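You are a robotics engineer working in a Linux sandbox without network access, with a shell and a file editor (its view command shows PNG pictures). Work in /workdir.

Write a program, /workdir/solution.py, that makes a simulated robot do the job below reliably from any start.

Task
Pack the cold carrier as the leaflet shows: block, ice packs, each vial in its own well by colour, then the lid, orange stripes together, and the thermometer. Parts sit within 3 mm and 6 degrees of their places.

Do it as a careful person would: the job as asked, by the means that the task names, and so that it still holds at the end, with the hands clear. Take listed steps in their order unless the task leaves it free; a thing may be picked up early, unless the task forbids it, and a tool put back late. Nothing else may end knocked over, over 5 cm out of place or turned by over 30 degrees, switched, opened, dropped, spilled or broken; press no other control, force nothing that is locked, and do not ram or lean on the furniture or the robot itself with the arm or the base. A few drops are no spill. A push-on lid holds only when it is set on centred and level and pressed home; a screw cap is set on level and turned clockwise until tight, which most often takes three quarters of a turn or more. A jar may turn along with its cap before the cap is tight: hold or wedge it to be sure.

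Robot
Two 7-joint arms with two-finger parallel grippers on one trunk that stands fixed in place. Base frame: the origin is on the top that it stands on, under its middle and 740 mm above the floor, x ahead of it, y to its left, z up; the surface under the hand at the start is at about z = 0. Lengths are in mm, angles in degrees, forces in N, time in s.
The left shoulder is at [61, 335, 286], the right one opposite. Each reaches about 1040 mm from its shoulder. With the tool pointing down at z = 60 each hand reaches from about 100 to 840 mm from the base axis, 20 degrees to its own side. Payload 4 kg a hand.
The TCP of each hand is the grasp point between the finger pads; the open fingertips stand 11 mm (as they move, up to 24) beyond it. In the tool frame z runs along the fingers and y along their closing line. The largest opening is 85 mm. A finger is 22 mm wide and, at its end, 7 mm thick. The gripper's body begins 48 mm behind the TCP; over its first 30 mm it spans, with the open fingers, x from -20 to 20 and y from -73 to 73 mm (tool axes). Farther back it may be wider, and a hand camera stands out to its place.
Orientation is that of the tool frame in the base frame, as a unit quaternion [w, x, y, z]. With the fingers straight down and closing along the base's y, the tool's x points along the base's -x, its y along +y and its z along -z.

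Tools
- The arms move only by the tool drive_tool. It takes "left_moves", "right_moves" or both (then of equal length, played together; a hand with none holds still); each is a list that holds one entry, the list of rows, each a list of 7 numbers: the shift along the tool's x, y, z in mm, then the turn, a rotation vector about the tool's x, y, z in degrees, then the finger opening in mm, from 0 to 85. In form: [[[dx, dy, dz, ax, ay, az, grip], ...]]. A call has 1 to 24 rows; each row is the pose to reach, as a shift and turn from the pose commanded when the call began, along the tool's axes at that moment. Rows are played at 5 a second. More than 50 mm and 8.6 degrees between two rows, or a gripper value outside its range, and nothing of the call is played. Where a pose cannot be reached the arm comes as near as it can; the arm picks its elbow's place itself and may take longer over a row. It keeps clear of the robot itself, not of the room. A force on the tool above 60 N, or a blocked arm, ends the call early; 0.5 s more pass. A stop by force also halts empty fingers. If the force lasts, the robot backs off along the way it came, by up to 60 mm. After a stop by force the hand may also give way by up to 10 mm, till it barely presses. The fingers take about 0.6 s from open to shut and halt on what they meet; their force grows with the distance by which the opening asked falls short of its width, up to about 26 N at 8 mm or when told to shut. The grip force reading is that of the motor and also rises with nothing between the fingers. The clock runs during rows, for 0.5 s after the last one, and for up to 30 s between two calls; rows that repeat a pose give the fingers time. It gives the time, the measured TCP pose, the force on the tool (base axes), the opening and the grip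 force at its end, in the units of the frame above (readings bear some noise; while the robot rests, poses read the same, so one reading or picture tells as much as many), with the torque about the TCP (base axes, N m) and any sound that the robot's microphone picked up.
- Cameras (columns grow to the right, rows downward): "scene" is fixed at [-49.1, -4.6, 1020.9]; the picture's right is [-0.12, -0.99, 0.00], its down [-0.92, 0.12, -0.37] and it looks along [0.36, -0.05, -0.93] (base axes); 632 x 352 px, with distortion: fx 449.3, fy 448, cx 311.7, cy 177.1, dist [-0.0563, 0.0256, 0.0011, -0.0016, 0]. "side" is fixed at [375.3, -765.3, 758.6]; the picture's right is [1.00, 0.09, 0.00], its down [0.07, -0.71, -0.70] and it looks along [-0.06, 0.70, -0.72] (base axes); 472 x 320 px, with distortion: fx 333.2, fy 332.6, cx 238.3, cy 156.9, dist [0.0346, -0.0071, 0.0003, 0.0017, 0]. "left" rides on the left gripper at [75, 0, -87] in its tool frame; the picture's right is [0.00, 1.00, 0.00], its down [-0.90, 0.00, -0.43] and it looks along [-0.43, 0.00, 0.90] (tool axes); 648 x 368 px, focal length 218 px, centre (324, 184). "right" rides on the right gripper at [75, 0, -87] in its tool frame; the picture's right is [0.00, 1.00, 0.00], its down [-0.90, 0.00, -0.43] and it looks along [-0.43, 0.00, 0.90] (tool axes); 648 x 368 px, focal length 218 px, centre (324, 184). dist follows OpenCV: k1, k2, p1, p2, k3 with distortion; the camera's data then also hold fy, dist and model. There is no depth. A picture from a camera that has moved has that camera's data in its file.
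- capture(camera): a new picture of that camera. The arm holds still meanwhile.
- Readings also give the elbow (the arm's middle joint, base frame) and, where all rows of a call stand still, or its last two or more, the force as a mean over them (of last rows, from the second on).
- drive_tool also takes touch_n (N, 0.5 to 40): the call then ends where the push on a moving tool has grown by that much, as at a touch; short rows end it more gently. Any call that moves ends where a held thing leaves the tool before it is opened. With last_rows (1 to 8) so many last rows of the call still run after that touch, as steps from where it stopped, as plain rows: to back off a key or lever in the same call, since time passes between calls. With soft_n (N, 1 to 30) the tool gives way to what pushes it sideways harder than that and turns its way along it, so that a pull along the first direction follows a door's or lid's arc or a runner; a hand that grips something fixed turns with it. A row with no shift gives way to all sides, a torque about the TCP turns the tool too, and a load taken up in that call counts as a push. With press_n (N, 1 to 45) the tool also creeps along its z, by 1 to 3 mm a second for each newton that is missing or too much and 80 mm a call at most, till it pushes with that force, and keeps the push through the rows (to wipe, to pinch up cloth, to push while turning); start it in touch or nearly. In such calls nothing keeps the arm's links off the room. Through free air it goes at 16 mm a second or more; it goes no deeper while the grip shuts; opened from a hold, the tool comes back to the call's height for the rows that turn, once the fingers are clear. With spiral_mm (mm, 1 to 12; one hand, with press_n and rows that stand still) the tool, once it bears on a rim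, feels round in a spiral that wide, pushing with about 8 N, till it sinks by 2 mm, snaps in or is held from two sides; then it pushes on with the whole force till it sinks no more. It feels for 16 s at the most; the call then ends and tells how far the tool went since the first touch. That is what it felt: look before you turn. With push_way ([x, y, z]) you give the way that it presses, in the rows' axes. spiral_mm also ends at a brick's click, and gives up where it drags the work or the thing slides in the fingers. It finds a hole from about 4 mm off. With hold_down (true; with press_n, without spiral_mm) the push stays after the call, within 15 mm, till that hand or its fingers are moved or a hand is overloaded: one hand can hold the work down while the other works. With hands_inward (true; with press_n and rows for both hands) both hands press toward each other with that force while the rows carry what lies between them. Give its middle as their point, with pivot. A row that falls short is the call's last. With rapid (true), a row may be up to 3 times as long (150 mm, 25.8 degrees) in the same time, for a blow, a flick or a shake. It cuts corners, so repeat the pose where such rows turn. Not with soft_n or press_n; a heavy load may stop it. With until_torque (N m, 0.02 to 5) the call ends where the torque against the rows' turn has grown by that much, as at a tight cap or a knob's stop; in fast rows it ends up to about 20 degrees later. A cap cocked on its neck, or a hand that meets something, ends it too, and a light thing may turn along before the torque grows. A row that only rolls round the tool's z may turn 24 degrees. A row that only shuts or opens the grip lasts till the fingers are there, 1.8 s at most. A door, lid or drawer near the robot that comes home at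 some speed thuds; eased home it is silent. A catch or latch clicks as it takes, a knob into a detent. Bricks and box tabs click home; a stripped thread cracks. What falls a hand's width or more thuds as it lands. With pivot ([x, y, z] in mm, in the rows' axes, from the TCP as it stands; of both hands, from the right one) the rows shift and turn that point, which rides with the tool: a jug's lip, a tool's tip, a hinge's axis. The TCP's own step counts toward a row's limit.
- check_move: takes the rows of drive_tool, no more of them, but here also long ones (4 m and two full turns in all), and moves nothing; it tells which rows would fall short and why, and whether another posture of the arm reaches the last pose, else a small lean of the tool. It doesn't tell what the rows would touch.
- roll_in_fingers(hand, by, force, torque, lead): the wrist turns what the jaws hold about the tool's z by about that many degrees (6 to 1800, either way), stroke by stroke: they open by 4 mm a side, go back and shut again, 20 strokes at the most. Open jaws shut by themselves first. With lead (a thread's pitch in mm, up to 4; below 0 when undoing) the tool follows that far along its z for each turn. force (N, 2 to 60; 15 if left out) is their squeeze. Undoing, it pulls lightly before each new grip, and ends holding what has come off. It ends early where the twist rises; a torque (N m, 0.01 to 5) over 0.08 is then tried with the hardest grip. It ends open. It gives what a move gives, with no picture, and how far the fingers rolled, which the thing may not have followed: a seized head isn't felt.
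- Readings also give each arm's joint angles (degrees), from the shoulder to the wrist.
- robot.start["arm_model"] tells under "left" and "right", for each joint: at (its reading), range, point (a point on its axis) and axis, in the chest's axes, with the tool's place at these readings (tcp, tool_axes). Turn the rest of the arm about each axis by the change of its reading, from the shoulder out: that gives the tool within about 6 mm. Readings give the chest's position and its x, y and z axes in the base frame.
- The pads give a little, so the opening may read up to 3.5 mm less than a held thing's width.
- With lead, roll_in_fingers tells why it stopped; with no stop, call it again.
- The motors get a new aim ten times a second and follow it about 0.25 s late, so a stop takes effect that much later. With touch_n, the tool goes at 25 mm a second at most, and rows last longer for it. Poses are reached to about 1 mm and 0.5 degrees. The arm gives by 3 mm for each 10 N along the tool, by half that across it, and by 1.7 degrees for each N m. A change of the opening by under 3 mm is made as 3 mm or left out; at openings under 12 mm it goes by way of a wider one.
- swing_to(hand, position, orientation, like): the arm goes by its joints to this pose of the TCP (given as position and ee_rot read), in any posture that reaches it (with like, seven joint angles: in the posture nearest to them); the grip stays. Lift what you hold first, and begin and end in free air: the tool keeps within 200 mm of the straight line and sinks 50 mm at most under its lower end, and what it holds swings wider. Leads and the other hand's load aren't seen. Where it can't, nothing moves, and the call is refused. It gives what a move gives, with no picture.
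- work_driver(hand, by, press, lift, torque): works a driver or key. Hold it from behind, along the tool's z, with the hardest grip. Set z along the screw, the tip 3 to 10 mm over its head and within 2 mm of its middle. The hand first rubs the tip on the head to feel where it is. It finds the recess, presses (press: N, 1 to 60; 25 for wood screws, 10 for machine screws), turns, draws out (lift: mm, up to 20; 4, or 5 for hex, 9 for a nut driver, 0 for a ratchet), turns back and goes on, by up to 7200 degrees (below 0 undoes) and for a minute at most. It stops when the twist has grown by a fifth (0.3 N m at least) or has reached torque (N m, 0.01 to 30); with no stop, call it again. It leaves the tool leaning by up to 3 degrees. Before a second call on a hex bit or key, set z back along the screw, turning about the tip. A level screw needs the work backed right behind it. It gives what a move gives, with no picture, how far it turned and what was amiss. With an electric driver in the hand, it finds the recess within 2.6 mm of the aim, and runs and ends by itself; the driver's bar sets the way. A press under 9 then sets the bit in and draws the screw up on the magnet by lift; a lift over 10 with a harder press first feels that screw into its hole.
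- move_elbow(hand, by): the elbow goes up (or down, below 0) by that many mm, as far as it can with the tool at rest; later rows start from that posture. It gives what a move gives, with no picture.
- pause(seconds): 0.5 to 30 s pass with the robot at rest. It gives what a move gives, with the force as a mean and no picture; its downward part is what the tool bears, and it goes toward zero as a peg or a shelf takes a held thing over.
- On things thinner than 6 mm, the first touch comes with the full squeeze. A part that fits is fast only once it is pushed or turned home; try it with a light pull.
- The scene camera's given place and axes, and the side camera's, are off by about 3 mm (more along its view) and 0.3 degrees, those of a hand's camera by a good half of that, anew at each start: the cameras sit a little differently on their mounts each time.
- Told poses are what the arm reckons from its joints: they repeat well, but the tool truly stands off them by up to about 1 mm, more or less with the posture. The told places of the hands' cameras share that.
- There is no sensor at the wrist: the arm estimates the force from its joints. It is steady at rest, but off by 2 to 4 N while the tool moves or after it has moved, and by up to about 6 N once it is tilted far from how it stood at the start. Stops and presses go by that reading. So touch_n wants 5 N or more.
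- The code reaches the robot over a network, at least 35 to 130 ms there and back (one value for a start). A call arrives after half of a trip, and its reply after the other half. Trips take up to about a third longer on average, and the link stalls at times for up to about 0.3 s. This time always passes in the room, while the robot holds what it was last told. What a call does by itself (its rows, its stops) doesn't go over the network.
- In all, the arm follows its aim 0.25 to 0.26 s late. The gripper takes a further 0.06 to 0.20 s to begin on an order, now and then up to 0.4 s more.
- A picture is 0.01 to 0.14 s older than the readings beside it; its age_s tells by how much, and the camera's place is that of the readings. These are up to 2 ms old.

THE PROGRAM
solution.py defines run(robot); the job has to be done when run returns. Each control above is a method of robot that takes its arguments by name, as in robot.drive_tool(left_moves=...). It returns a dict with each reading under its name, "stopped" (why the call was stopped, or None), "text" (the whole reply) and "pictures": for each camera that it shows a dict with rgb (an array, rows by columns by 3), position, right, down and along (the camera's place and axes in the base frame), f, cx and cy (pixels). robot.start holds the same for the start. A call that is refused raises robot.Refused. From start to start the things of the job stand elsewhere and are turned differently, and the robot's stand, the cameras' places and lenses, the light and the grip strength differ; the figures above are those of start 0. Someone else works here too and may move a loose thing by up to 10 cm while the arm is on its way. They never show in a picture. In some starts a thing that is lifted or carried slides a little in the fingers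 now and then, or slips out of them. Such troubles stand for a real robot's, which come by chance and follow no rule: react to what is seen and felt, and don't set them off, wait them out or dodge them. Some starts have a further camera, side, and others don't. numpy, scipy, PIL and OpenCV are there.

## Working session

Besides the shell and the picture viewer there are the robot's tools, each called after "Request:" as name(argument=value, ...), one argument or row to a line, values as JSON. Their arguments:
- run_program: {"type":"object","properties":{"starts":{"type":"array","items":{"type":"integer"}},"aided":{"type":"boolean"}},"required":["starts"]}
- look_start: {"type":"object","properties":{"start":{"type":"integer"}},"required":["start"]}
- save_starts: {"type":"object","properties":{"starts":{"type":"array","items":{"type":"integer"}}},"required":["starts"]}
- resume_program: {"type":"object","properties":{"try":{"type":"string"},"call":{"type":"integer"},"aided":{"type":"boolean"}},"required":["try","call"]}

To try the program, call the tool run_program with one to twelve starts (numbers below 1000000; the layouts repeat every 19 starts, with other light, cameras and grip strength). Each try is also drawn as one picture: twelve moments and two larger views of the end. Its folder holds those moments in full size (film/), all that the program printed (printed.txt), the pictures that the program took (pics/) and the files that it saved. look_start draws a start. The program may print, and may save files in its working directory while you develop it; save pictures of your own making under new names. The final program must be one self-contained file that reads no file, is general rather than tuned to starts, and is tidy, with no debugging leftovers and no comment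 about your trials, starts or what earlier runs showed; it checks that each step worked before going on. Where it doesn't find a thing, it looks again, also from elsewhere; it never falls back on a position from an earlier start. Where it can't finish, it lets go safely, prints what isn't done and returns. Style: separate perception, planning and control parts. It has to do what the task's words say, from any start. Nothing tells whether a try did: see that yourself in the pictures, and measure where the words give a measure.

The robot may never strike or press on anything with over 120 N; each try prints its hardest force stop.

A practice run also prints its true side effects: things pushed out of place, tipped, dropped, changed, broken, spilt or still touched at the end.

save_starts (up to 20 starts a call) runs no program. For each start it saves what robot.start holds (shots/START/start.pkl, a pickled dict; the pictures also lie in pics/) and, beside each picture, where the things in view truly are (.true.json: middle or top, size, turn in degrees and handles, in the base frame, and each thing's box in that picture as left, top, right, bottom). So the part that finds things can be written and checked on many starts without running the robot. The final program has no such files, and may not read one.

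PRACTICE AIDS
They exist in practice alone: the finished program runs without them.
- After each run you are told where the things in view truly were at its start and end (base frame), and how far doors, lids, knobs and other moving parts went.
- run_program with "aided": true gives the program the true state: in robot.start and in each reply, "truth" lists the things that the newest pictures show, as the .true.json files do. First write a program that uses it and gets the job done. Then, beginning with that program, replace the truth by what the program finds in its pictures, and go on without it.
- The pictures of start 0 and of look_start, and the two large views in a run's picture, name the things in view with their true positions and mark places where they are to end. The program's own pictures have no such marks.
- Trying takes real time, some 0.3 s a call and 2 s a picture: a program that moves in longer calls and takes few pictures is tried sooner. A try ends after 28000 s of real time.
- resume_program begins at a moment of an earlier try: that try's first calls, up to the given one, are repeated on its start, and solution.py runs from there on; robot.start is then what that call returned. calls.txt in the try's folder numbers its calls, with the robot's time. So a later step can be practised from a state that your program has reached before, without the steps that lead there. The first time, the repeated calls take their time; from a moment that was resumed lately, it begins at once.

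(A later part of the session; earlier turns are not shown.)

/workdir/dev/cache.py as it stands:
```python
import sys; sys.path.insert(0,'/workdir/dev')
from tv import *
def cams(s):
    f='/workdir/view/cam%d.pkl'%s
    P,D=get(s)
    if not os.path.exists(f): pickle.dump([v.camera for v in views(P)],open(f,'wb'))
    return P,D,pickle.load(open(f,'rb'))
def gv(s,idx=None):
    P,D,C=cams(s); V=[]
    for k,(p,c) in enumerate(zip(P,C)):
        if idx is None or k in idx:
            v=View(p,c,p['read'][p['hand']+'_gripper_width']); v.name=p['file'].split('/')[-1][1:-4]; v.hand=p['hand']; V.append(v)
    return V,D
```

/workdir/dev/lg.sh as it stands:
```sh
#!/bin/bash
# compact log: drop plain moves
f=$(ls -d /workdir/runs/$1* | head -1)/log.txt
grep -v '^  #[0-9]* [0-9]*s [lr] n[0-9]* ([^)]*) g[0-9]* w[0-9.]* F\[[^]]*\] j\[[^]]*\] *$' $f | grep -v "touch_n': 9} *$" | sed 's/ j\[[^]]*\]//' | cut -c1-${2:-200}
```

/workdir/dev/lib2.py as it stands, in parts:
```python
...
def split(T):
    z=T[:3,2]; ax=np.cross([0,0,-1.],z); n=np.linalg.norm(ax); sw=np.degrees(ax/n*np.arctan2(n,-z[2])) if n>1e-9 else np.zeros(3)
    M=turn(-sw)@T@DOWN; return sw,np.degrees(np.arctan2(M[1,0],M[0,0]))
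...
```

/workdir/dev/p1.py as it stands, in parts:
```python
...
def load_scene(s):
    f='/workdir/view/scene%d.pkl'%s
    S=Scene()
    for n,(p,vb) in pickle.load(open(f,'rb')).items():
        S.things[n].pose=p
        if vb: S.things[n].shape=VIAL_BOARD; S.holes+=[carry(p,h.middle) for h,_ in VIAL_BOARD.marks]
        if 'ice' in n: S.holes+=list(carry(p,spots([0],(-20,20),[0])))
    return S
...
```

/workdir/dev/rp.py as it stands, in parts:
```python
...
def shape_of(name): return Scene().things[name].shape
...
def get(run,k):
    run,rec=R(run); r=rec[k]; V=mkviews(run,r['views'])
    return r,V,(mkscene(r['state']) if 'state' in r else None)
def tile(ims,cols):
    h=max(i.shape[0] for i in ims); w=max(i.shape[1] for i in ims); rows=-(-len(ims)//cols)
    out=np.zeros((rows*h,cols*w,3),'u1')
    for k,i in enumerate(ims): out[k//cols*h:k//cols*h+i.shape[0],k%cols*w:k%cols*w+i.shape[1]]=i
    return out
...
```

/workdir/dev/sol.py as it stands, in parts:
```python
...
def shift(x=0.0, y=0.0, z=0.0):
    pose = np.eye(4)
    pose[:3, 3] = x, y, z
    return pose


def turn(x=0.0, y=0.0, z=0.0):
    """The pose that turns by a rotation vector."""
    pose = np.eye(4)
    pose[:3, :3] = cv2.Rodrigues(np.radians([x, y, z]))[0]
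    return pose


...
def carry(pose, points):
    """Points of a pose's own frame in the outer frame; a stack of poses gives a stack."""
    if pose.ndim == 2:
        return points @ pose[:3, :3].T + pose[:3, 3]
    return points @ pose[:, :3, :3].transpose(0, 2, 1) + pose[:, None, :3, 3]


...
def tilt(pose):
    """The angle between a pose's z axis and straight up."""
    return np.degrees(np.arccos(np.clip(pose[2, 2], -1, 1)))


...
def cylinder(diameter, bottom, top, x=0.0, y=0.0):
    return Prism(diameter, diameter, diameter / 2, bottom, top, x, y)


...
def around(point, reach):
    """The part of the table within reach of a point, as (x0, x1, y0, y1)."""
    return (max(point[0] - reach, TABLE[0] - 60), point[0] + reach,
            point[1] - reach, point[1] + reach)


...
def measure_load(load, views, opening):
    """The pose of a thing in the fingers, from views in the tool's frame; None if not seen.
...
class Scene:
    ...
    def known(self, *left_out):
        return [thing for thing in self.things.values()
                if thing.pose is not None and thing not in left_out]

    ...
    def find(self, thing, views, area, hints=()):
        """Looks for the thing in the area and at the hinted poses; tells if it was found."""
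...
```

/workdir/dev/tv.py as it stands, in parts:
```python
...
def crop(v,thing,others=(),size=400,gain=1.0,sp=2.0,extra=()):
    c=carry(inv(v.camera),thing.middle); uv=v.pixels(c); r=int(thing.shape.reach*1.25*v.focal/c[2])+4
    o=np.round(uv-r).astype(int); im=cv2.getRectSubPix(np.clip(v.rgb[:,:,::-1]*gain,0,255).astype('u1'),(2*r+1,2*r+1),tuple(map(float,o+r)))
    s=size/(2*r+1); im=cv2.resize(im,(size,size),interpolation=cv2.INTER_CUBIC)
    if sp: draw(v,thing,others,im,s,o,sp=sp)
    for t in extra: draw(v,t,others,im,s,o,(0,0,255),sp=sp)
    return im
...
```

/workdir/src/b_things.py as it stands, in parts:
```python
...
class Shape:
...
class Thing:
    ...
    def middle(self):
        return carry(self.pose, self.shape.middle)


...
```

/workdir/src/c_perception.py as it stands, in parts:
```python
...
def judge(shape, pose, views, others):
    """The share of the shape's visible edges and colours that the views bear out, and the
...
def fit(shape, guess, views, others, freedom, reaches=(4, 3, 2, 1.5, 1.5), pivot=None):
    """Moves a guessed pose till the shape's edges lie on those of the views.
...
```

```bash
cd /workdir; dev/lg.sh 012 | tail -n +15 | grep -v "^== \(let_go\|verify\|insert\|inspect\|carry\)"
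```

```text
find[14] white vial ok 0.44/0.11 hint 0.00 [238.9,-322.5,24.8 t0.0 y3.3] err(-1.1,0.5,-0.2) true t0 y106.0  1.0s
find[15] block ok 0.66/0.37 hint 0.66 [457.4,-203.8,37.4 t0.0 y87.1] err(-0.6,0.2,0.4) true t0 y87.0  0.5s
== pick right block c20 pick(457.4,-203.8,65.7 l0 y-93) place(407.6,-62.5,73.5 l0 y-179) o76/68
load[16] kept 0.63 slid 0.62 foot moved [-0.3 -0.3 -0.1] turn [-0.  -0.3 -0. ] [407.2,-62.3,98.2 t0.2 y0.5] err(0.2,0.7,0.2) true t0 y0.0 0.2s
find[17] base ok 0.65/0.40 hint 0.65 [408.1,-63.0,25.8 t0.1 y0.7] err(0.1,0.0,-0.2) true t0 y1.0  0.5s
   place (407.9,-63.3,72.7 l0 y-179)
  #67 96s r n15 (408.3,-64.0,72.9 l0 y-179) g0 w54.0 F[0, -1, -2] {'touch_n': 7} STOP row 14 (right hand): touch
find[18] base ok 0.65/0.23 hint 0.65 [408.0,-63.1,26.3 t0.1 y0.7] err(0.0,-0.1,0.3) true t0 y1.0  0.4s
find[19] block ok 0.83/0.00 hint 0.83 [408.3,-63.8,46.2 t0.0 y0.6] err(0.3,-0.8,1.2) true t0 y1.0  0.1s
find[20] first ice pack ok 0.62/0.48 hint 0.62 [305.9,157.8,37.0 t0.0 y-90.1] err(-1.1,-0.2,-0.0) true t0 y-90.0  0.4s
== pick left first ice pack c30 pick(305.9,157.8,79.7 l0 y180) place(340.1,-63.9,91.8 l0 y91) o40/32
load[21] kept 0.61 slid 0.60 foot moved [0.2 0.1 0. ] turn [-0.  0. -0.] [340.2,-64.1,110.2 t0.0 y-179.2] err(-0.8,-0.1,0.2) true t0 y-179.0 0.1s
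find[22] base ok 0.61/0.24 hint 0.61 [407.3,-63.2,25.5 t0.1 y0.7] err(-0.7,-0.2,-0.5) true t0 y1.0  0.6s
   place (339.3,-63.8,90.8 l0 y91)
  #98 136s l n18 (339.7,-63.6,92.1 l0 y90) g0 w18.1 F[0, -2, 2] {'touch_n': 7} STOP row 16 (left hand): touch
find[23] base ok 0.58/0.26 hint 0.58 [406.8,-63.3,25.9 t0.1 y0.8] err(-1.2,-0.3,-0.1) true t0 y1.0  0.4s
find[24] first ice pack ok 0.73/0.00 hint 0.73 [338.9,-64.5,49.9 t0.0 y-179.5] err(-1.1,-0.5,0.9) true t0 y-180.0  0.1s
find[25] second ice pack ok 0.65/0.43 hint 0.65 [306.2,257.6,37.4 t0.0 y90.0] err(-0.8,-0.4,0.4) true t0 y-90.0  0.4s
== pick left second ice pack c42 pick(309.6,257.6,81.3 l10 y180) place(474.7,-65.8,92.7 l10 y91) o40/32
load[26] kept 0.49 slid 0.48 foot moved [0.3 0.2 0. ] turn [-0.   0.1  0. ] [474.5,-62.6,109.7 t0.2 y0.7] err(-1.5,-0.6,3.7) true t0 y-179.0 0.1s
find[27] base ok 0.66/0.34 hint 0.66 [407.3,-62.8,25.7 t0.1 y0.5] err(-0.7,0.2,-0.3) true t0 y1.0  0.6s
   place (475.3,-65.3,92.5 l10 y91)
  #132 178s l n18 (475.8,-64.8,97.0 l10 y90) g0 w18.1 F[-2, -2, 1] {'touch_n': 7} STOP row 16 (left hand): touch
  #133 186s l n6 (477.1,-65.8,96.9 l10 y91) g0 w18.1 F[0, -1, -1] {'press_n': 12, 'spiral_mm': 4} STOP row 6 (left hand): it sank and bears again, or is held from two sides {'the left tool went since 
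find[28] base ok 0.62/0.40 hint 0.62 [407.2,-62.8,25.5 t0.0 y0.6] err(-0.8,0.2,-0.5) true t0 y1.0  0.4s
find[29] second ice pack ok 0.73/0.00 hint 0.73 [475.3,-62.7,49.5 t0.0 y1.5] err(-0.7,-0.7,0.5) true t0 y-179.0  0.1s
find[30] green vial ok 0.52/0.00 hint 0.52 [337.0,-445.9,26.3 t0.0 y-2.2] err(-0.0,0.1,1.3) true t0 y2.0  0.2s
== pick right green vial c20 pick(337.0,-445.9,58.6 l0 y163) place(373.4,-49.8,97.2 l0 y-150) o35/27
load[31] kept 0.47 slid 0.44 foot moved [0.1 0.  0.1] turn [-0.  0.  0.] [374.2,-50.1,116.7 t0.3 y45.5] err(0.2,-0.1,1.7) true t0 y43.0 0.2s
find[32] base ok 0.63/0.42 hint 0.63 [408.1,-62.0,26.6 t0.2 y0.7] err(0.1,1.0,0.6) true t0 y1.0  0.6s
block [408.2,-63.3,46.0 t0.2 y0.7] err(0.2,-0.3,1.0) true t0 y1.0 vs seat 1.35 0.05
   place (373.9,-49.5,97.8 l0 y-149)
  #167 228s r n15 (374.8,-49.7,98.1 l0 y-149) g0 w12.7 F[0, -2, 4] {'touch_n': 7} STOP row 14 (right hand): touch
find[33] base ok 0.66/0.45 hint 0.66 [408.3,-62.5,26.7 t0.2 y0.6] err(0.3,0.5,0.7) true t0 y1.0  0.4s
find[34] green vial ok 0.51/0.00 hint 0.51 [374.6,-49.7,65.5 t0.0 y45.5] err(-0.4,0.3,0.5) true t0 y43.0  0.1s
find[35] red vial ok 0.67/0.38 hint 0.67 [297.0,-232.7,29.0 t0.0 y-3.5] err(-0.0,0.3,-0.0) true t0 y-90.0  0.3s
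== pick right red vial c21 pick(299.4,-231.5,61.1 l10 y-153) place(410.2,-47.6,97.6 l10 y-134) o35/27
load[36] kept 0.57 slid 0.55 foot moved [-0.4 -0.3 -0.1] turn [ 0.  -0.3 -0. ] [408.0,-50.0,116.5 t0.3 y15.7] err(0.0,0.0,-0.5) true t1 y-71.0 0.2s
find[37] base ok 0.50/0.32 hint 0.50 [408.6,-61.8,27.2 t0.4 y0.7] err(0.6,1.2,1.2) true t0 y1.0  0.6s
block [408.3,-63.3,46.0 t0.4 y0.7] err(0.3,-0.3,1.0) true t0 y1.0 vs seat 1.63 0.04
   place (410.3,-47.2,97.4 l10 y-134)
  #200 265s r n15 (410.6,-47.5,96.4 l10 y-134) g0 w13.1 F[0, -1, 4] {'touch_n': 7} STOP row 13 (right hand): touch
find[38] base ok 0.58/0.37 hint 0.58 [408.4,-62.2,26.9 t0.5 y0.8] err(0.4,0.8,0.9) true t0 y1.0  0.4s
find[39] red vial ok 0.61/0.00 hint 0.61 [409.0,-49.1,65.5 t0.0 y15.8] err(0.0,-0.1,0.5) true t0 y-71.0  0.1s
find[40] white vial ok 0.62/0.20 hint 0.62 [239.5,-322.6,24.9 t0.0 y1.3] err(-0.5,0.4,-0.1) true t0 y106.0  0.3s
== pick right white vial c41 pick(245.4,-322.5,59.2 l20 y-179) place(447.2,-45.8,99.2 l20 y-149) o35/27
load[41] kept 0.38 slid 0.44 foot moved [ 0.   0.1 -2.7] turn [-0.   7.9  0. ] [439.7,-49.9,117.5 t7.3 y30.7] err(-2.3,-1.9,2.5) true t1 y134.0 0.1s
find[42] base ok 0.54/0.35 hint 0.54 [408.6,-62.7,26.2 t0.5 y0.5] err(0.6,0.3,0.2) true t0 y1.0  0.7s
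block [408.2,-63.6,45.8 t0.5 y0.6] err(0.2,-0.6,0.8) true t0 y1.0 vs seat 1.23 0.12
   place (454.7,-45.3,95.6 l28 y-165)
  #232 302s r n14 (454.8,-45.7,109.8 l28 y-164) g0 w12.7 F[-1, -2, 2] {'touch_n': 7} STOP row 8 (right hand): touch
  #233 308s r n6 (452.3,-46.5,98.0 l29 y-164) g0 w12.7 F[1, -2, 2] {'press_n': 12, 'spiral_mm': 4} STOP row 6 (right hand): it sank and bears again, or is held from two sides {'the right tool went sin
find[43] base ok 0.60/0.38 hint 0.58 [407.3,-63.1,26.1 t0.0 y0.7] err(-0.7,-0.1,0.1) true t0 y1.0  0.4s
find[44] white vial ok 0.62/0.00 hint 0.62 [441.6,-49.3,65.3 t0.0 y15.7] err(-0.4,-0.3,0.3) true t0 y119.0  0.0s
find[45] yellow vial ok 0.39/0.13 hint 0.38 [250.6,-445.9,25.6 t0.0 y-14.5] err(-0.4,0.1,0.6) true t0 y-2.0 DOUBT  0.7s
find[46] yellow vial ok 0.50/0.00 hint 0.49 [250.8,-445.9,25.6 t0.0 y-0.8] err(-0.2,0.1,0.6) true t0 y-2.0  0.2s
== pick right yellow vial c33 pick(253.1,-447.3,57.7 l10 y149) place(372.9,-76.0,97.2 l10 y-89) o35/27
load[47] kept 0.48 slid 0.46 foot moved [-0.1  0.2  0.1] turn [-0.  -0.1  0. ] [372.2,-78.9,116.3 t0.1 y90.8] err(0.2,0.1,0.3) true t0 y90.0 0.2s
find[48] base ok 0.54/0.39 hint 0.54 [408.4,-61.9,27.3 t0.2 y0.8] err(0.4,1.1,1.3) true t0 y1.0  0.6s
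block [408.3,-63.4,45.9 t0.2 y0.4] err(-0.7,-0.4,0.9) true t0 y1.0 vs seat 1.71 0.34
   place (375.6,-74.9,97.6 l10 y-120)
  #263 345s r n14 (375.8,-74.7,97.0 l10 y-120) g0 w12.7 F[0, -2, 2] {'touch_n': 7} STOP row 13 (right hand): touch
find[49] base ok 0.56/0.36 hint 0.56 [407.7,-61.7,27.5 t0.2 y0.7] err(-0.3,1.3,1.5) true t0 y1.0  0.4s
find[50] yellow vial ok 0.54/0.00 hint 0.54 [374.4,-76.3,66.0 t0.0 y90.2] err(-0.6,0.7,1.0) true t0 y89.0  0.1s
find[51] black vial ok 0.67/0.03 hint 0.67 [361.9,-232.5,29.3 t0.0 y-3.3] err(-0.1,0.5,0.3) true t0 y-90.0  0.4s
== pick right black vial c26 pick(361.8,-232.5,61.7 l0 y-153) place(407.6,-77.0,98.0 l0 y-135) o35/27
load[52] kept 0.58 slid 0.55 foot moved [-0.3  0.  -0.1] turn [ 0.  -0.3  0. ] [407.7,-77.4,117.0 t0.6 y15.5] err(-0.3,-0.4,1.0) true t0 y-71.0 0.2s
find[53] base ok 0.61/0.40 hint 0.61 [408.1,-62.9,26.1 t0.2 y0.7] err(0.1,0.1,0.1) true t0 y1.0  0.6s
block [408.5,-63.3,45.8 t0.2 y0.3] err(-0.5,-0.3,0.8) true t0 y0.0 vs seat 0.78 0.39
   place (408.1,-77.5,97.5 l0 y-135)
  #296 382s r n15 (408.6,-77.4,97.2 l0 y-135) g0 w13.1 F[-1, -1, 3] {'touch_n': 7} STOP row 14 (right hand): touch
find[54] base ok 0.59/0.30 hint 0.59 [408.3,-62.0,26.8 t0.3 y0.8] err(0.3,1.0,0.8) true t0 y1.0  0.4s
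find[55] black vial ok 0.44/0.00 hint 0.44 [408.9,-76.8,65.1 t0.0 y15.5] err(-0.1,0.2,0.1) true t0 y-72.0  0.1s
find[56] blue vial ok 0.67/0.38 hint 0.67 [361.8,-307.9,28.9 t0.0 y0.0] err(-0.2,0.1,-0.1) true t0 y-90.0  0.3s
== pick right blue vial c28 pick(361.8,-307.9,61.2 l0 y-165) place(442.9,-75.8,98.4 l0 y-105) o35/22
load[57] kept 0.48 slid 0.46 foot moved [-0.2 -0.  -0. ] turn [-0.  -0.2  0. ] [442.5,-76.2,117.4 t0.4 y30.3] err(-0.5,-0.2,0.4) true t0 y-60.0 0.2s
find[58] base ok 0.61/0.30 hint 0.60 [408.4,-62.9,26.2 t0.1 y0.8] err(0.4,0.1,0.2) true t0 y1.0  0.6s
block [408.5,-63.0,46.0 t0.1 y0.4] err(-0.5,-0.0,1.0) true t0 y0.0 vs seat 0.65 0.31
   place (442.8,-76.8,97.7 l0 y-135)
  #326 417s r n15 (443.7,-77.0,96.9 l0 y-134) g0 w12.7 F[0, -1, 2] {'touch_n': 7} STOP row 15 (right hand): touch
find[59] base ok 0.58/0.31 hint 0.58 [408.6,-61.9,27.0 t0.1 y0.8] err(0.6,1.1,1.0) true t0 y1.0  0.4s
find[60] blue vial ok 0.51/0.00 hint 0.51 [443.6,-76.4,65.7 t0.0 y30.8] err(0.6,0.6,0.7) true t0 y-59.0  0.1s
find[61] lid ok 0.69/0.19 hint 0.69 [446.0,207.4,62.5 t0.0 y-90.2] err(-1.0,-0.6,-0.5) true t0 y-90.0  0.6s
== pick left lid c15 pick(446.0,207.4,113.6 l0 y90) place(408.7,-61.8,139.9 l0 y-179) o38/30
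load[62] kept 0.69 slid 0.66 foot moved [ 0.2 -0.1 -0. ] turn [-0.   0.   0.1] [409.0,-61.3,154.5 t0.3 y0.9] err(-1.0,-0.3,-0.5) true t0 y1.0 0.2s
find[63] base ok 0.43/0.36 hint 0.43 [407.7,-63.2,25.3 t0.1 y0.7] err(-0.3,-0.2,-0.7) true t0 y1.0 DOUBT  0.5s
   place (408.4,-63.3,138.6 l0 y-179)
  #364 466s l n9 (409.6,-63.6,150.4 l0 y-179) g0 w16.0 F[0, -2, -2] {'touch_n': 7} STOP row 4 (left hand): touch
  #365 484s l n6 (408.6,-61.8,139.4 l0 y-179) g0 w16.0 F[0, 0, 8] {'press_n': 12, 'spiral_mm': 4} {'the left tool went since the first touch': [-0.7, 1.5, -0.7]}
  #366 485s l n6 (408.7,-62.0,139.4 l0 y-179) g0 w16.0 F[-3, 4, 21] {'press_n': 22}
!! MISHAP the left arm was stopped on its way
== recover 
find[64] thermometer ok 0.63/0.31 hint 0.59 [462.5,-383.0,25.5 t6.1 y-88.2] err(0.5,0.0,-2.5) true t0 y-90.0 needle -88.7 0.4s
== pick right thermometer c24 pick(461.8,-383.8,62.9 l4 y-178) place(463.2,-24.5,138.8 l10 y-90) o54/46
load[65] kept 0.28 slid 0.40 foot moved [-22.1   0.1  -6. ] turn [  0.  -34.8   0. ] [463.6,-34.5,166.9 t34.3 y0.4] err(0.6,-6.5,1.9) true t5 y-1.0 0.1s
find[66] lid ok 0.79/0.38 hint 0.79 [408.1,-61.7,89.1 t0.0 y0.5] err(0.1,0.3,0.1) true t0 y1.0  0.8s
!! MISHAP the thermometer can't be put in the way it is held
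== recover 
!! MISHAP the thermometer can't be put in the way it is held
== leave 
```

```bash
cd /workdir && for d in runs/009_* runs/010_start69 runs/010_start77 runs/011* runs/012*; do echo $d $(stat -c %y $d/calls.txt | cut -c12-19) $(stat -c %y $d/solution.py | cut -c12-19) $(tail -1 $d/calls.txt); done; grep -n -A32 "#364" runs/012_start0/log.txt | cut -c1-260; grep "#133\|#233" runs/012_start0/log.txt | cut -c100-; python3 dev/rp.py 012 41 64 65 26 62 63
```

```text
runs/009_start59 00:00:00 08:32:48 57 62.2 s capture
runs/009_start60 00:00:00 08:33:21 58 65.8 s capture
runs/009_start61 00:00:00 08:33:51 58 60.8 s capture
runs/009_start62 00:00:00 08:32:48 58 62.1 s capture
runs/009_start63 00:00:00 08:33:18 58 62.4 s capture
runs/009_start64 00:00:00 08:32:49 58 59.4 s capture
runs/009_start65 00:00:00 08:33:17 57 60.4 s capture
runs/009_start66 00:00:00 08:33:51 58 60.2 s capture
runs/009_start67 00:00:00 08:33:18 57 62.9 s capture
runs/009_start68 00:00:00 08:32:51 58 63.4 s capture
runs/010_start69 00:00:00 08:36:55 57 63.8 s capture
runs/010_start77 00:00:00 08:36:13 57 60.8 s capture
runs/011_start0 00:00:00 09:41:56 330 378.1 s drive_tool
runs/012_start0 00:00:00 10:07:49 397 526.1 s drive_tool
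360:  #364 466s l n9 (409.6,-63.6,150.4 l0 y-179) g0 w16.0 F[0, -2, -2] j[52, 37, 7, 83, -5, 60, -45] {'touch_n': 7} STOP row 4 (left hand): touch
361-  #365 484s l n6 (408.6,-61.8,139.4 l0 y-179) g0 w16.0 F[0, 0, 8] j[52, 38, 6, 84, -4, 58, -45] {'press_n': 12, 'spiral_mm': 4} {'the left tool went since the first touch': [-0.7, 1.5, -0.7]}
362-  #366 485s l n6 (408.7,-62.0,139.4 l0 y-179) g0 w16.0 F[-3, 4, 21] j[52, 38, 6, 84, -4, 58, -45] {'press_n': 22}
363-== let_go left 
364-  #367 487s l n1 (408.4,-61.7,139.2 l0 y-179) g30 w30.4 F[0, -2, 0] j[52, 38, 6, 84, -4, 58, -45] 
365-  #368 488s l n4 (408.2,-63.0,176.4 l0 y-179) g30 w30.4 F[0, -3, -1] j[52, 36, 6, 81, -4, 64, -46] 
366-!! MISHAP the left arm was stopped on its way
367-== recover 
368-  #369 489s l n4 (408.1,-63.0,236.7 l0 y-179) g30 w30.4 F[0, -2, -3] j[52, 32, 7, 75, -3, 73, -46] 
369-== carry_out thermometer
370-  #371 494s l n19 (327.7,560.0,321.9 l0 y-180) g30 w30.4 F[-2, -4, -1] j[0, 7, 46, 98, -5, 77, 47] 
371-== inspect right thermometer  
372-  #373 498s r n14 (452.5,-313.0,136.1 l0 y-171) g54 w53.6 F[-1, -1, 1] j[5, 24, 4, 112, -2, 44, 9] 
373-  #375 499s r n3 (463.6,-382.2,135.5 l0 y-171) g54 w53.6 F[0, -2, 2] j[-4, 26, 4, 109, -3, 46, 19] 
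374-find[64] thermometer ok 0.63/0.31 hint 0.59 [462.5,-383.0,25.5 t6.1 y-88.2] err(0.5,0.0,-2.5) true t0 y-90.0 needle -88.7 0.4s
375-== pick right thermometer c24 pick(461.8,-383.8,62.9 l4 y-178) place(463.2,-24.5,138.8 l10 y-90) o54/46
376-  #378 502s r n6 (461.2,-383.2,87.9 l4 y-178) g54 w53.6 F[-1, -2, 2] j[-4, 33, 5, 108, -5, 44, 15] 
377-  #379 502s r n2 (462.2,-384.2,88.1 l4 y-178) g54 w53.6 F[0, -1, 3] j[-4, 33, 5, 108, -5, 44, 15] 
378-  #380 503s r n2 (462.1,-384.2,88.0 l4 y-178) g54 w53.6 F[0, -1, 3] j[-4, 33, 6, 108, -5, 44, 14] 
379-  #381 504s r n2 (462.2,-384.3,86.7 l4 y-178) g54 w53.6 F[1, -1, 2] j[-4, 33, 6, 108, -5, 44, 14] 
380-  #382 507s r n10 (461.3,-383.4,62.0 l4 y-178) g54 w53.6 F[0, -2, 3] j[-5, 36, 5, 109, -6, 40, 15] {'touch_n': 9}
381-  #383 508s r n2 (462.4,-383.5,61.9 l4 y-178) g54 w53.6 F[-1, -2, 2] j[-5, 36, 5, 109, -5, 40, 15] 
382-  #384 509s r n2 (462.3,-383.7,62.8 l4 y-178) g54 w53.6 F[0, -2, 1] j[-5, 36, 5, 109, -5, 40, 15] 
383-  #385 510s r n2 (462.1,-384.5,62.9 l4 y-178) g54 w53.6 F[0, -2, 1] j[-5, 36, 5, 109, -5, 40, 15] 
384-  #386 511s r n1 (461.4,-384.3,63.0 l4 y-178) g0 w31.9 F[1, -1, 2] j[-5, 36, 5, 109, -5, 40, 15] 
385-== insert right thermometer
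386-  #388 516s r n22 (379.2,-25.6,197.5 l10 y-89) g0 w31.9 F[0, 0, 2] j[36, 30, -19, 89, 17, 70, 30] 
387-  #391 518s r n5 (547.5,-24.2,198.4 l10 y-90) g0 w31.9 F[0, -2, 1] j[30, 47, -16, 58, 19, 83, 46] 
388-  #393 519s r n3 (463.2,-25.2,199.0 l10 y-90) g0 w31.9 F[1, -1, 0] j[32, 37, -17, 76, 18, 75, 38] 
389-load[65] kept 0.28 slid 0.40 foot moved [-22.1   0.1  -6. ] turn [  0.  -34.8   0. ] [463.6,-34.5,166.9 t34.3 y0.4] err(0.6,-6.5,1.9) true t5 y-1.0 0.1s
390-find[66] lid ok 0.79/0.38 hint 0.79 [408.1,-61.7,89.1 t0.0 y0.5] err(0.1,0.3,0.1) true t0 y1.0  0.8s
391-!! MISHAP the thermometer can't be put in the way it is held
392-== recover 
press_n': 12, 'spiral_mm': 4} STOP row 6 (left hand): it sank and bears again, or is held from two sides {'the left tool went since the first touch': [1.1, -1.0, 0.3]}
'press_n': 12, 'spiral_mm': 4} STOP row 6 (right hand): it sank and bears again, or is held from two sides {'the right tool went since the first touch': [-2.5, -0.9, -11.5]}
41 white vial [np.float64(0.38), np.float64(0.44)]
64 thermometer True 0.63 [  0.63   1.   336.28] [  0.63   1.   336.28]
65 thermometer [np.float64(0.28), np.float64(0.4)]
26 second ice pack [np.float64(0.49), np.float64(0.48)]
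62 lid [np.float64(0.69), np.float64(0.66)]
63 base True 0.43 [4.30000e-01 9.30000e-01 1.02577e+03] [4.10000e-01 9.30000e-01 1.02577e+03]
```

View /workdir/view/rp.png

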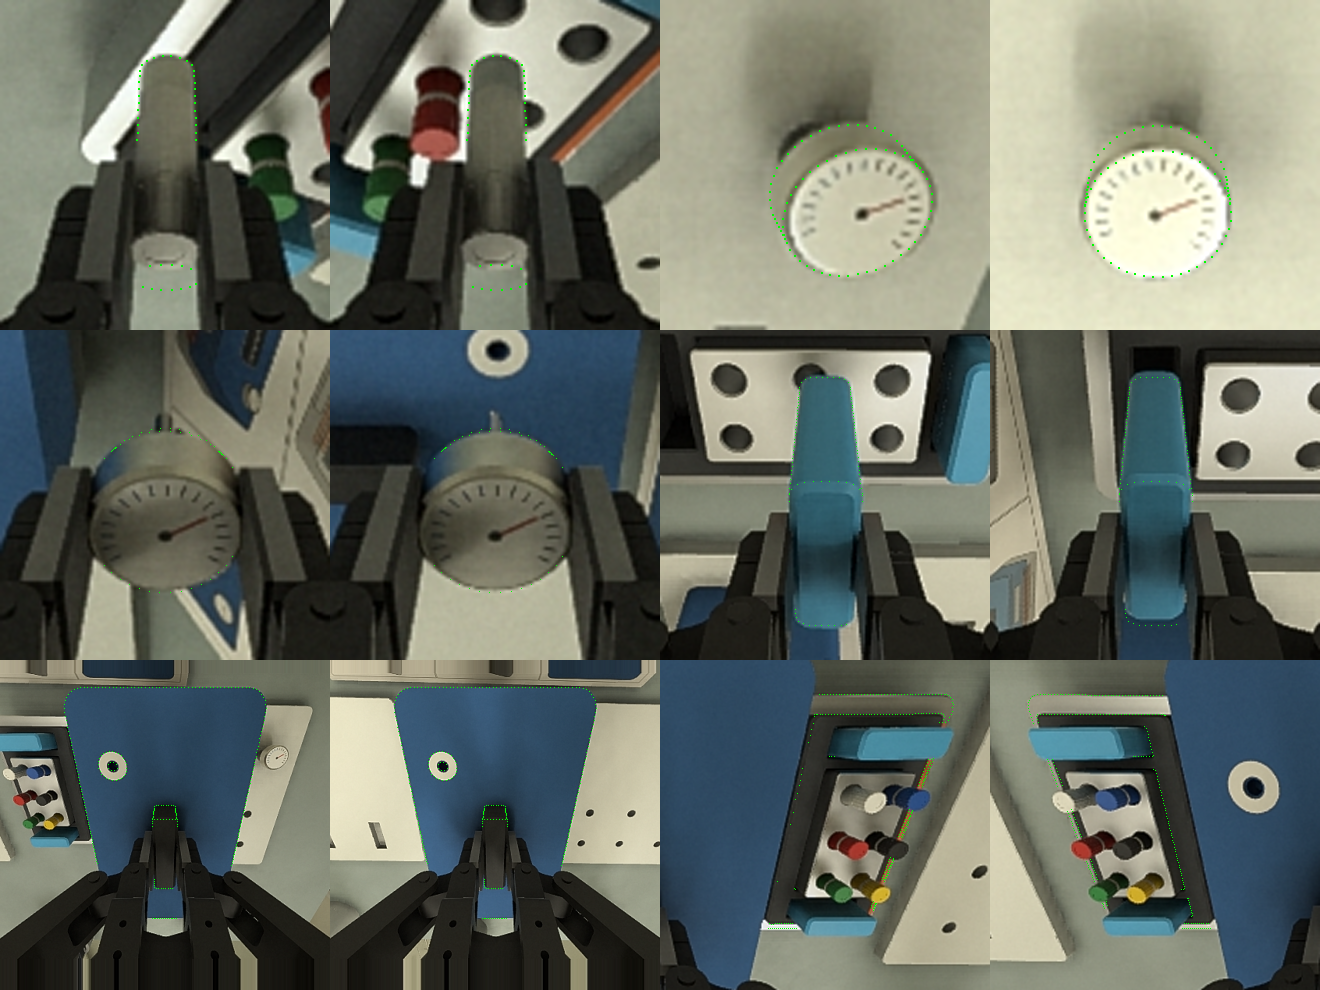

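```bash
cd /workdir && cat > dev/ld.py <<'EOF'
from rp import *
ims=[]
for a in sys.argv[1:]:
    run,k=a.split(':'); r,V,S=get(run,int(k))
    T=Thing(r['name'],shape_of(r['name']),r['pose']); p=measure_load(T,V,r['opening']); (s0,p0),(s1,p1)=measure_load.scores
    print(a,r['name'],round(s0,2),round(s1,2))
    for v in V[-2:]: ims.append(crop(v,Thing(T.name,T.shape,p0),[],440,gain=1.5,sp=1.0))
    ims.append(crop(V[-1],T,[],440,gain=1.5,sp=0))
cv2.imwrite('/workdir/view/rp.png',tile(ims,3))
EOF
cd dev && python3 ld.py 012:41 012:65 012:47
```

```text
012:41 white vial 0.38 0.44
012:65 thermometer 0.28 0.4
012:47 yellow vial 0.48 0.46
```

View /workdir/view/rp.png

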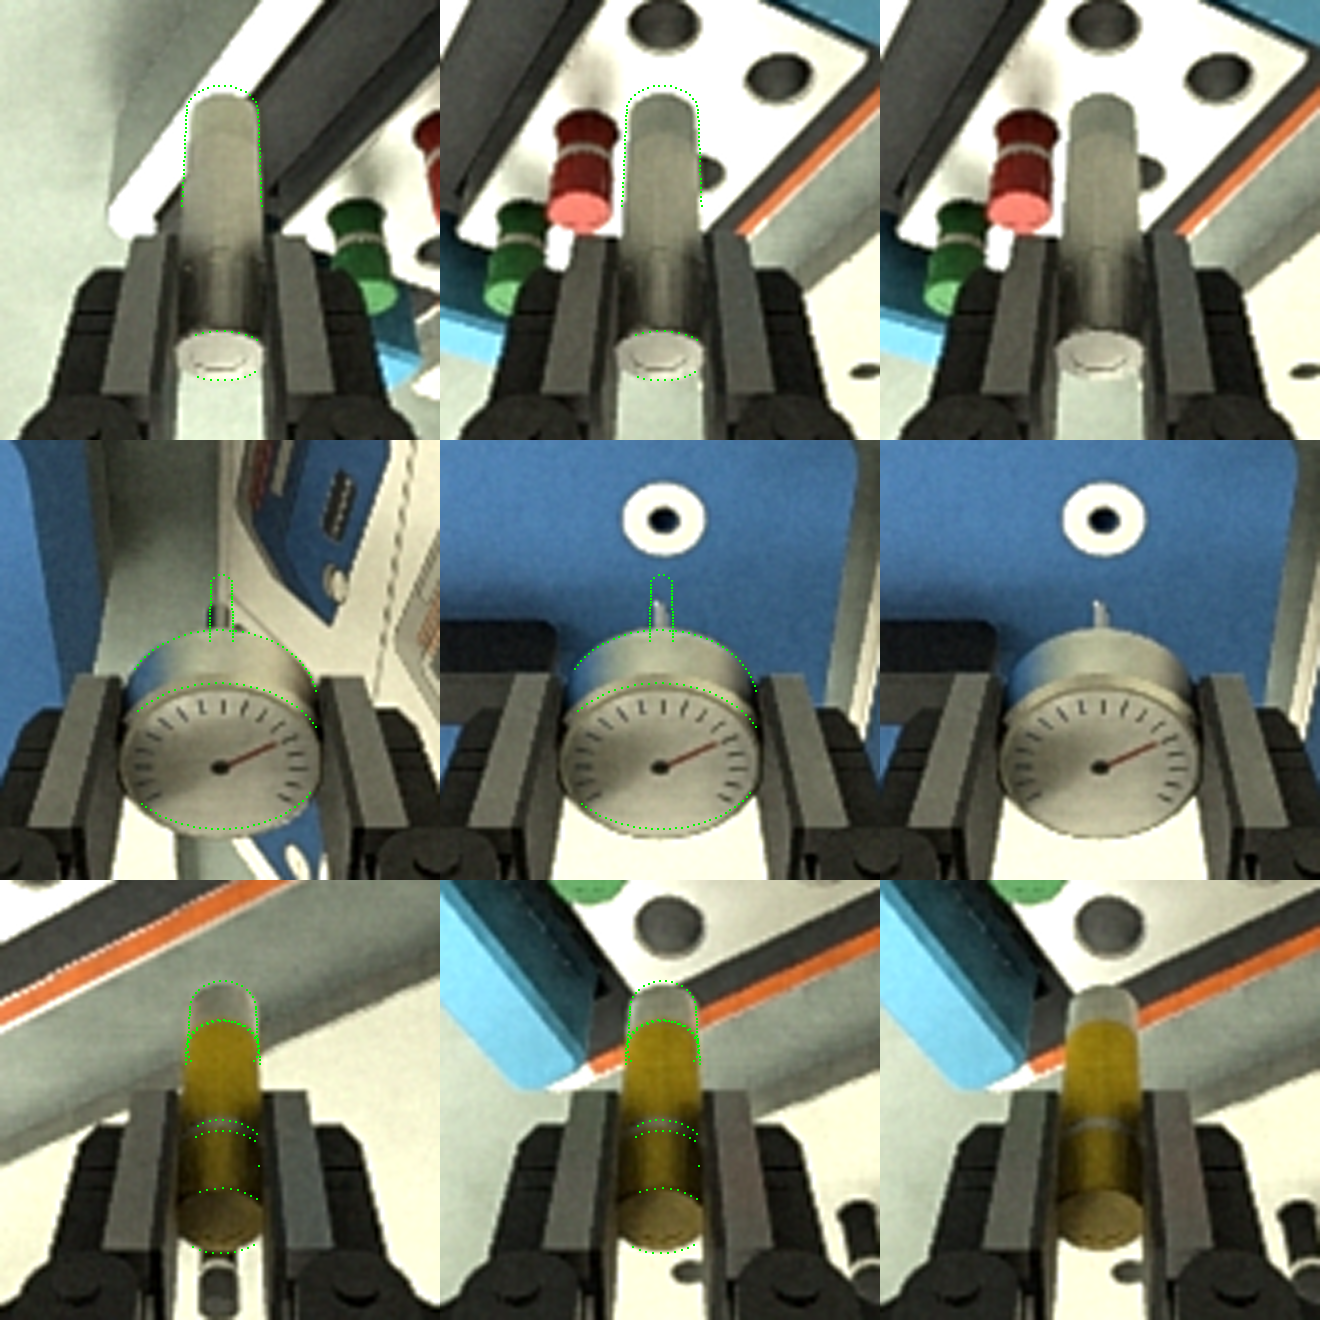

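```bash
cd /workdir/dev && cat > t1.py <<'EOF'
from s3 import *
from p1 import load_scene
from rp import tile
ims=[]
for s in (59,60,67,68,69,62):
    V,D=gv(s,[20,21]); S=load_scene(s); th=S.things['thermometer']
    ok=S.find(th,V,around(th.middle,40),[th.pose]); print(s,ok,max(q[0] for q in S.rated),tilt(th.pose),th.middle.round(1),D['th']['centre'],D['th']['tilt'])
    for v in V: ims.append(crop(v,th,[],330,gain=1.0,sp=3.0))
cv2.imwrite('/workdir/view/rp.png',tile(ims,4))
EOF
python3 t1.py
```

```text
59 True 0.509736690604103 179.9931434772629 [ 389.3 -278.8   22.1] [390.0, -278.0, 24.0] 180
60 True 0.49106953511876184 179.99651210110247 [ 540.2 -507.2   23.3] [540.0, -506.0, 24.0] 180
67 True 0.4052271216898673 89.99908076766877 [597.1 -78.8  18.2] [595.0, -79.0, 16.0] 90
68 True 0.38062973388097476 89.99110608077734 [ 523.8 -447.7   17.1] [524.0, -449.0, 16.0] 90
69 True 0.37990447463134225 39.93656116970527 [ 530.1 -194.4   17.7] [530.0, -194.0, 19.0] 41
62 True 0.6114205265082099 7.991582159136719 [ 462.6 -383.7   24.4] [462.0, -383.0, 28.0] 0
```

View /workdir/view/rp.png

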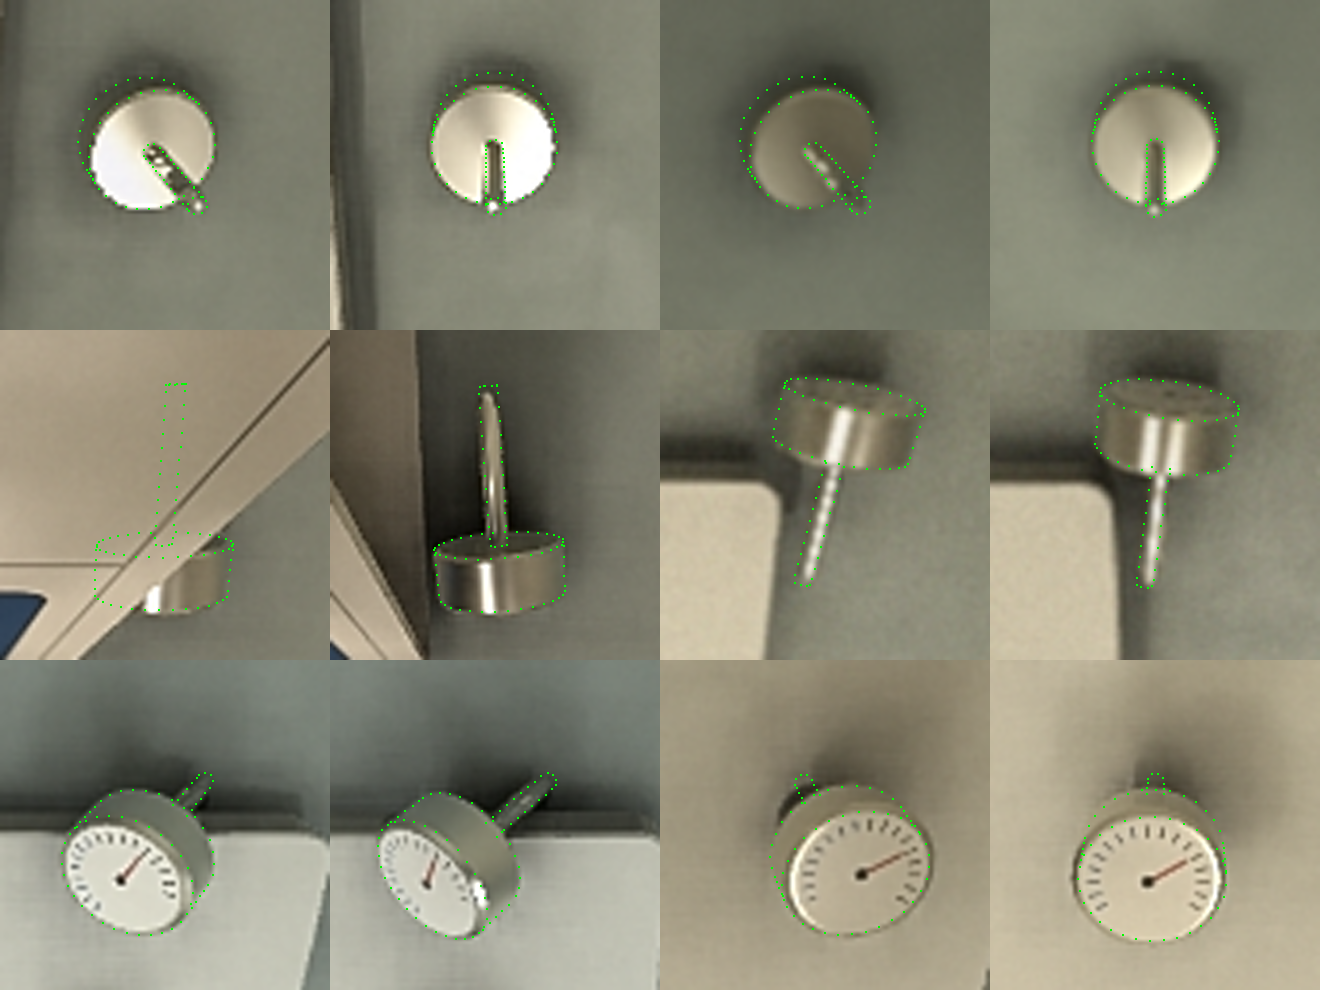

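```bash
cd /workdir/dev && cat dims.py | head -60
```

```text
import sys; sys.path.insert(0,'/workdir/dev')
from cache import *
FACT={
'base':(lambda p:Shape([Prism(p[0],p[1],p[2],p[3],p[4]),Prism(p[5],p[6],p[7],p[8],p[9])],[(Prism(p[10],p[11],0,p[12],p[12]),1),(Prism(p[13],p[14],0,p[15],p[15],y=p[16]),0)]+[(Prism(p[17],p[18],0,p[12],p[12],x=x*p[19]),1) for x in(-1,1)]),[195.2,115.2,11.5,0.6,41.9,170.1,89.3,2.2,42,51.9,99.3,55.3,51.5,160.2,6.1,42.2,-53,19.3,57.1,68.],['base']),
'block':(lambda p:Shape([Prism(p[0],p[1],p[2],p[3],p[4])],[(cylinder(p[5],p[6],p[6],np.sign(x)*p[7],np.sign(y)*p[8]),1) for x,y in WELLS.values()]),[97.1,53.2,1.6,1,42,14.2,42,34,14],['block']),
'ice':(lambda p:Shape([Prism(p[0],p[1],p[2],1.5,p[3])]),[17.9,55.7,5.8,63.5],['ice0','ice1']),
'lid':(lambda p:Shape([Prism(p[0],p[1],p[2],p[3],p[4]),Prism(p[5],p[6],2.2,70.2,p[7])],[(cylinder(p[8],p[9],p[9],p[11],p[12]),-1),(cylinder(p[10],p[9],p[9],p[11],p[12]),1)]),[195.9,115.8,12.8,0.2,69.2,57.9,15.1,92.3,18.5,69.8,6,56,34],['lid']),
'vial':(lambda p:Shape([cylinder(p[0],p[1],p[2]),cylinder(p[3],0,p[4])]),[12.95,39.1,50,12.4,35.9],COL),
'th':(lambda p:Shape([cylinder(p[0],p[1],p[2]),cylinder(p[3],0,35.7)],[(cylinder(p[4],p[5],p[5]),0)][:0]),[31.6,35.5,47.6,4.2,29.4,48],['th']),
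}
def rowsof(shape,shapes,pose,V,oth,sp):
    ol=Outline.of(shape,sp); ols=[Outline.of(s,sp) for s in shapes]; out=[]
    for v in V:
        pts,seen,uv,al,ln=(a[0] for a in ol.project(v,pose[None]))
        use=(ln>.2)&~ol.hidden(v,pose,pts,oth)&(seen[:,2]<330)
        if use.sum()<5: continue
        n=al[use,::-1]*[-1,1]; off,cl=find_steps(v,uv[use],n,ol.darker[use],2); se=seen[use]
        pull=np.column_stack([n,-(n*se[:,:2]).sum(1)/se[:,2]])*v.focal/se[:,2:]@v.camera[:3,:3].T
        lever=carry(pose,pts[use]-shape.middle)-pose[:3,3]
        J=np.hstack([pull,np.radians(np.cross(lever,pull))])
        K=np.array([((o.project(v,pose[None])[2][0][use]-uv[use])*n).sum(1)/.02 if len(o.points)==len(ol.points) else np.zeros(use.sum()) for o in ols]).T
        out.append((J,K,off,cl*np.minimum(ln[use],3)))
    return [np.concatenate(a) for a in zip(*out)] if out else None
names=sys.argv[1].split(','); par={n:np.array(FACT[n][1],float) for n in names}
for it in range(3):
    H={n:np.eye(len(par[n]))*1. for n in names}; g={n:np.zeros(len(par[n])) for n in names}; rs={n:[] for n in names}; zs={n:[] for n in names}
    for s in range(59,78,1):
        V,D=gv(s,range(14,26) if names[0] not in('lid','ice') else range(8,14)); T=true_things(D)
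        for n in names:
            f,_,keys=FACT[n]; shape=f(par[n]); shapes=[f(par[n]+.02*e) for e in np.eye(len(par[n]))]
            for k in keys:
                if D[k]['tilt'] not in(0,180): continue
                oth=[t for t in T.values() if t.name!=k]; fr=(20,20,.25,.05,.05,20)
                pose=fit(shape,T[k].pose,V,oth,fr); zs[n].append((pose-T[k].pose)[:3,3])
                if n in('lid','ice'):
                    ol=None
                r=rowsof(shape,shapes,pose,V,oth,2.0 if shape.reach<50 else 5.) if n not in('lid','ice') else None
                if n in('lid','ice'):
                    import types
                    src=rowsof.__code__; r=types.FunctionType(src.replace(co_consts=tuple(520 if c==330 else c for c in src.co_consts)),globals())(shape,shapes,pose,V,oth,2.0 if shape.reach<50 else 5.)
                if r is None: continue
                J,K,off,w=r; w=w/(1+(off/.7)**2)**2
                A=(J.T*w)@J+np.diag(1/np.square([20,20,.25,.05,.05,20])); B=(J.T*w)@K
                H[n]+=(K.T*w)@K-B.T@np.linalg.solve(A,B); g[n]+=(K.T*w)@off-B.T@np.linalg.solve(A,(J.T*w)@off); rs[n].append(np.median(abs(off)))
    for n in names:
        par[n]+=1.3*np.linalg.solve(H[n],g[n]); print(n,it,par[n].round(2).tolist(),'res',np.mean(rs[n]).round(3),np.mean(zs[n],0).round(2),np.std(zs[n],0).round(2),flush=True)
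```

```bash
cd /workdir/dev && cat > dm2.py <<'EOF'
from s3 import *
from p1 import load_scene
import rp
data=[]
which=sys.argv[1]
if which=='th':
    for s in range(59,78):
        V,D=gv(s,[20,21]); S=load_scene(s); th=S.things['thermometer']; t=D['th']
        if t['tilt'] in(0,180): pose=shift(*t['centre'])@turn(x=t['tilt'])@shift(z=-24)
        else:
            S.find(th,V,around(th.middle,40),[th.pose]); pose=th.pose; pose=shift(z=t['centre'][2]-carry(pose,np.array([0,0,24.]))[2])@pose
        data.append((V,S.known(th),pose,(3,3,.25,.1,.1,20),1+2*(t['tilt']!=0)))
    r,V,_=rp.get('012',65); data.append((V,[],r['pose']@shift(z=41)@turn()@shift(z=-41),(2,.3,2,.1,6,.1),4))
    make=lambda p:Shape([cylinder(p[0],p[1],p[2]),cylinder(p[3],p[4],p[1]),cylinder(p[5],p[6],p[4])])
    p=np.array([31.8,45.5,47.7,30.4,36,4,2.]); 
else:
    for run,ks in (('012',(31,36,47,52,57)),('011',(38,))):
        for k in ks:
            r,V,_=rp.get(run,k); data.append((V,[],r['pose'],(.3,.3,.3,.1,.3,.1),2))
    for k in (30,35,46,51,56,34,39,50,55,60):
        r,V,S=rp.get('012',k); th=S.things[r['name']]; z=0 if k in(30,46) else 4 if k in (35,51,56) else 40
        data.append((V,S.known(th),shift(*th.pose[:2,3],z),(3,3,.3,.1,.1,20),1))
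    make=lambda p:Shape([cylinder(p[0],p[1],p[2]),cylinder(p[3],p[4],p[5]),cylinder(p[6],p[7],p[4])])
    p=np.array([13,39,50,12.4,12,36.5,12,0.]); 
def obj(p,show=False):
    sh=make(p); tot=[];w=[]
    for V,O,pose,fr,wt in data:
        q=fit(sh,pose,V,O,fr,(2.5,2,1.5,1.5)); tot.append(judge(sh,q,V,O)[0]); w.append(wt)
    if show: print(np.round(tot,2))
    return np.average(tot,weights=w)
best=obj(p,True); print(best)
for step in (1,.5,.5,.25):
    for i in range(len(p)):
        for d in (step,-step):
            ok=False
            while True:
                q=p.copy(); q[i]+=d; o=obj(q)
                if o>best+2e-4: best,p,ok=o,q,True
                else: break
            if ok: break
    print(step,p,best,flush=True)
obj(p,True)
EOF
export OMP_NUM_THREADS=1 OPENBLAS_NUM_THREADS=1; (python3 dm2.py th > /tmp/a.txt 2>&1 & python3 dm2.py vial > /tmp/b.txt 2>&1; wait); cat /tmp/a.txt /tmp/b.txt
```

```text
/workdir/dev/sol.py:453: RuntimeWarning: divide by zero encountered in scalar divide
  length = 2 * solid.half[2] / count
[0.46 0.42 0.47 0.41 0.48 0.37 0.47 0.5  0.18 0.21 0.39 0.51 0.49 0.44
 0.51 0.44 0.48 0.42 0.5  0.37]
0.40829006786664157
1 [28.8 48.5 48.7 30.4 35.   2.   5. ] 0.5438125564252727
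0.5 [29.3 48.5 48.7 29.9 34.5  2.   5.5] 0.5519073652043681
0.5 [29.3 48.5 48.7 29.9 34.5  2.   5.5] 0.5519073652043681
0.25 [29.3  48.5  48.7  29.9  34.75  2.    5.5 ] 0.5522164439921146
[0.46 0.43 0.76 0.72 0.73 0.73 0.74 0.53 0.37 0.34 0.65 0.66 0.69 0.76
 0.54 0.76 0.53 0.72 0.74 0.49]
[0.56 0.58 0.48 0.58 0.54 0.56 0.59 0.64 0.61 0.65 0.65 0.48 0.59 0.51
 0.42 0.48]
0.5557416718530755
1 [13.  39.  50.  12.4 12.  38.5 12.   2. ] 0.5694156163710825
0.5 [13.  38.5 50.  12.4 12.5 38.5 12.   2. ] 0.5722873237049441
0.5 [13.  38.5 50.  12.4 12.5 38.5 12.   2. ] 0.5722873237049441
0.25 [13.   38.75 50.   12.65 12.5  38.5  12.    2.  ] 0.5739850897735603
[0.6  0.62 0.52 0.6  0.56 0.58 0.59 0.65 0.63 0.66 0.64 0.48 0.62 0.52
 0.42 0.47]
```

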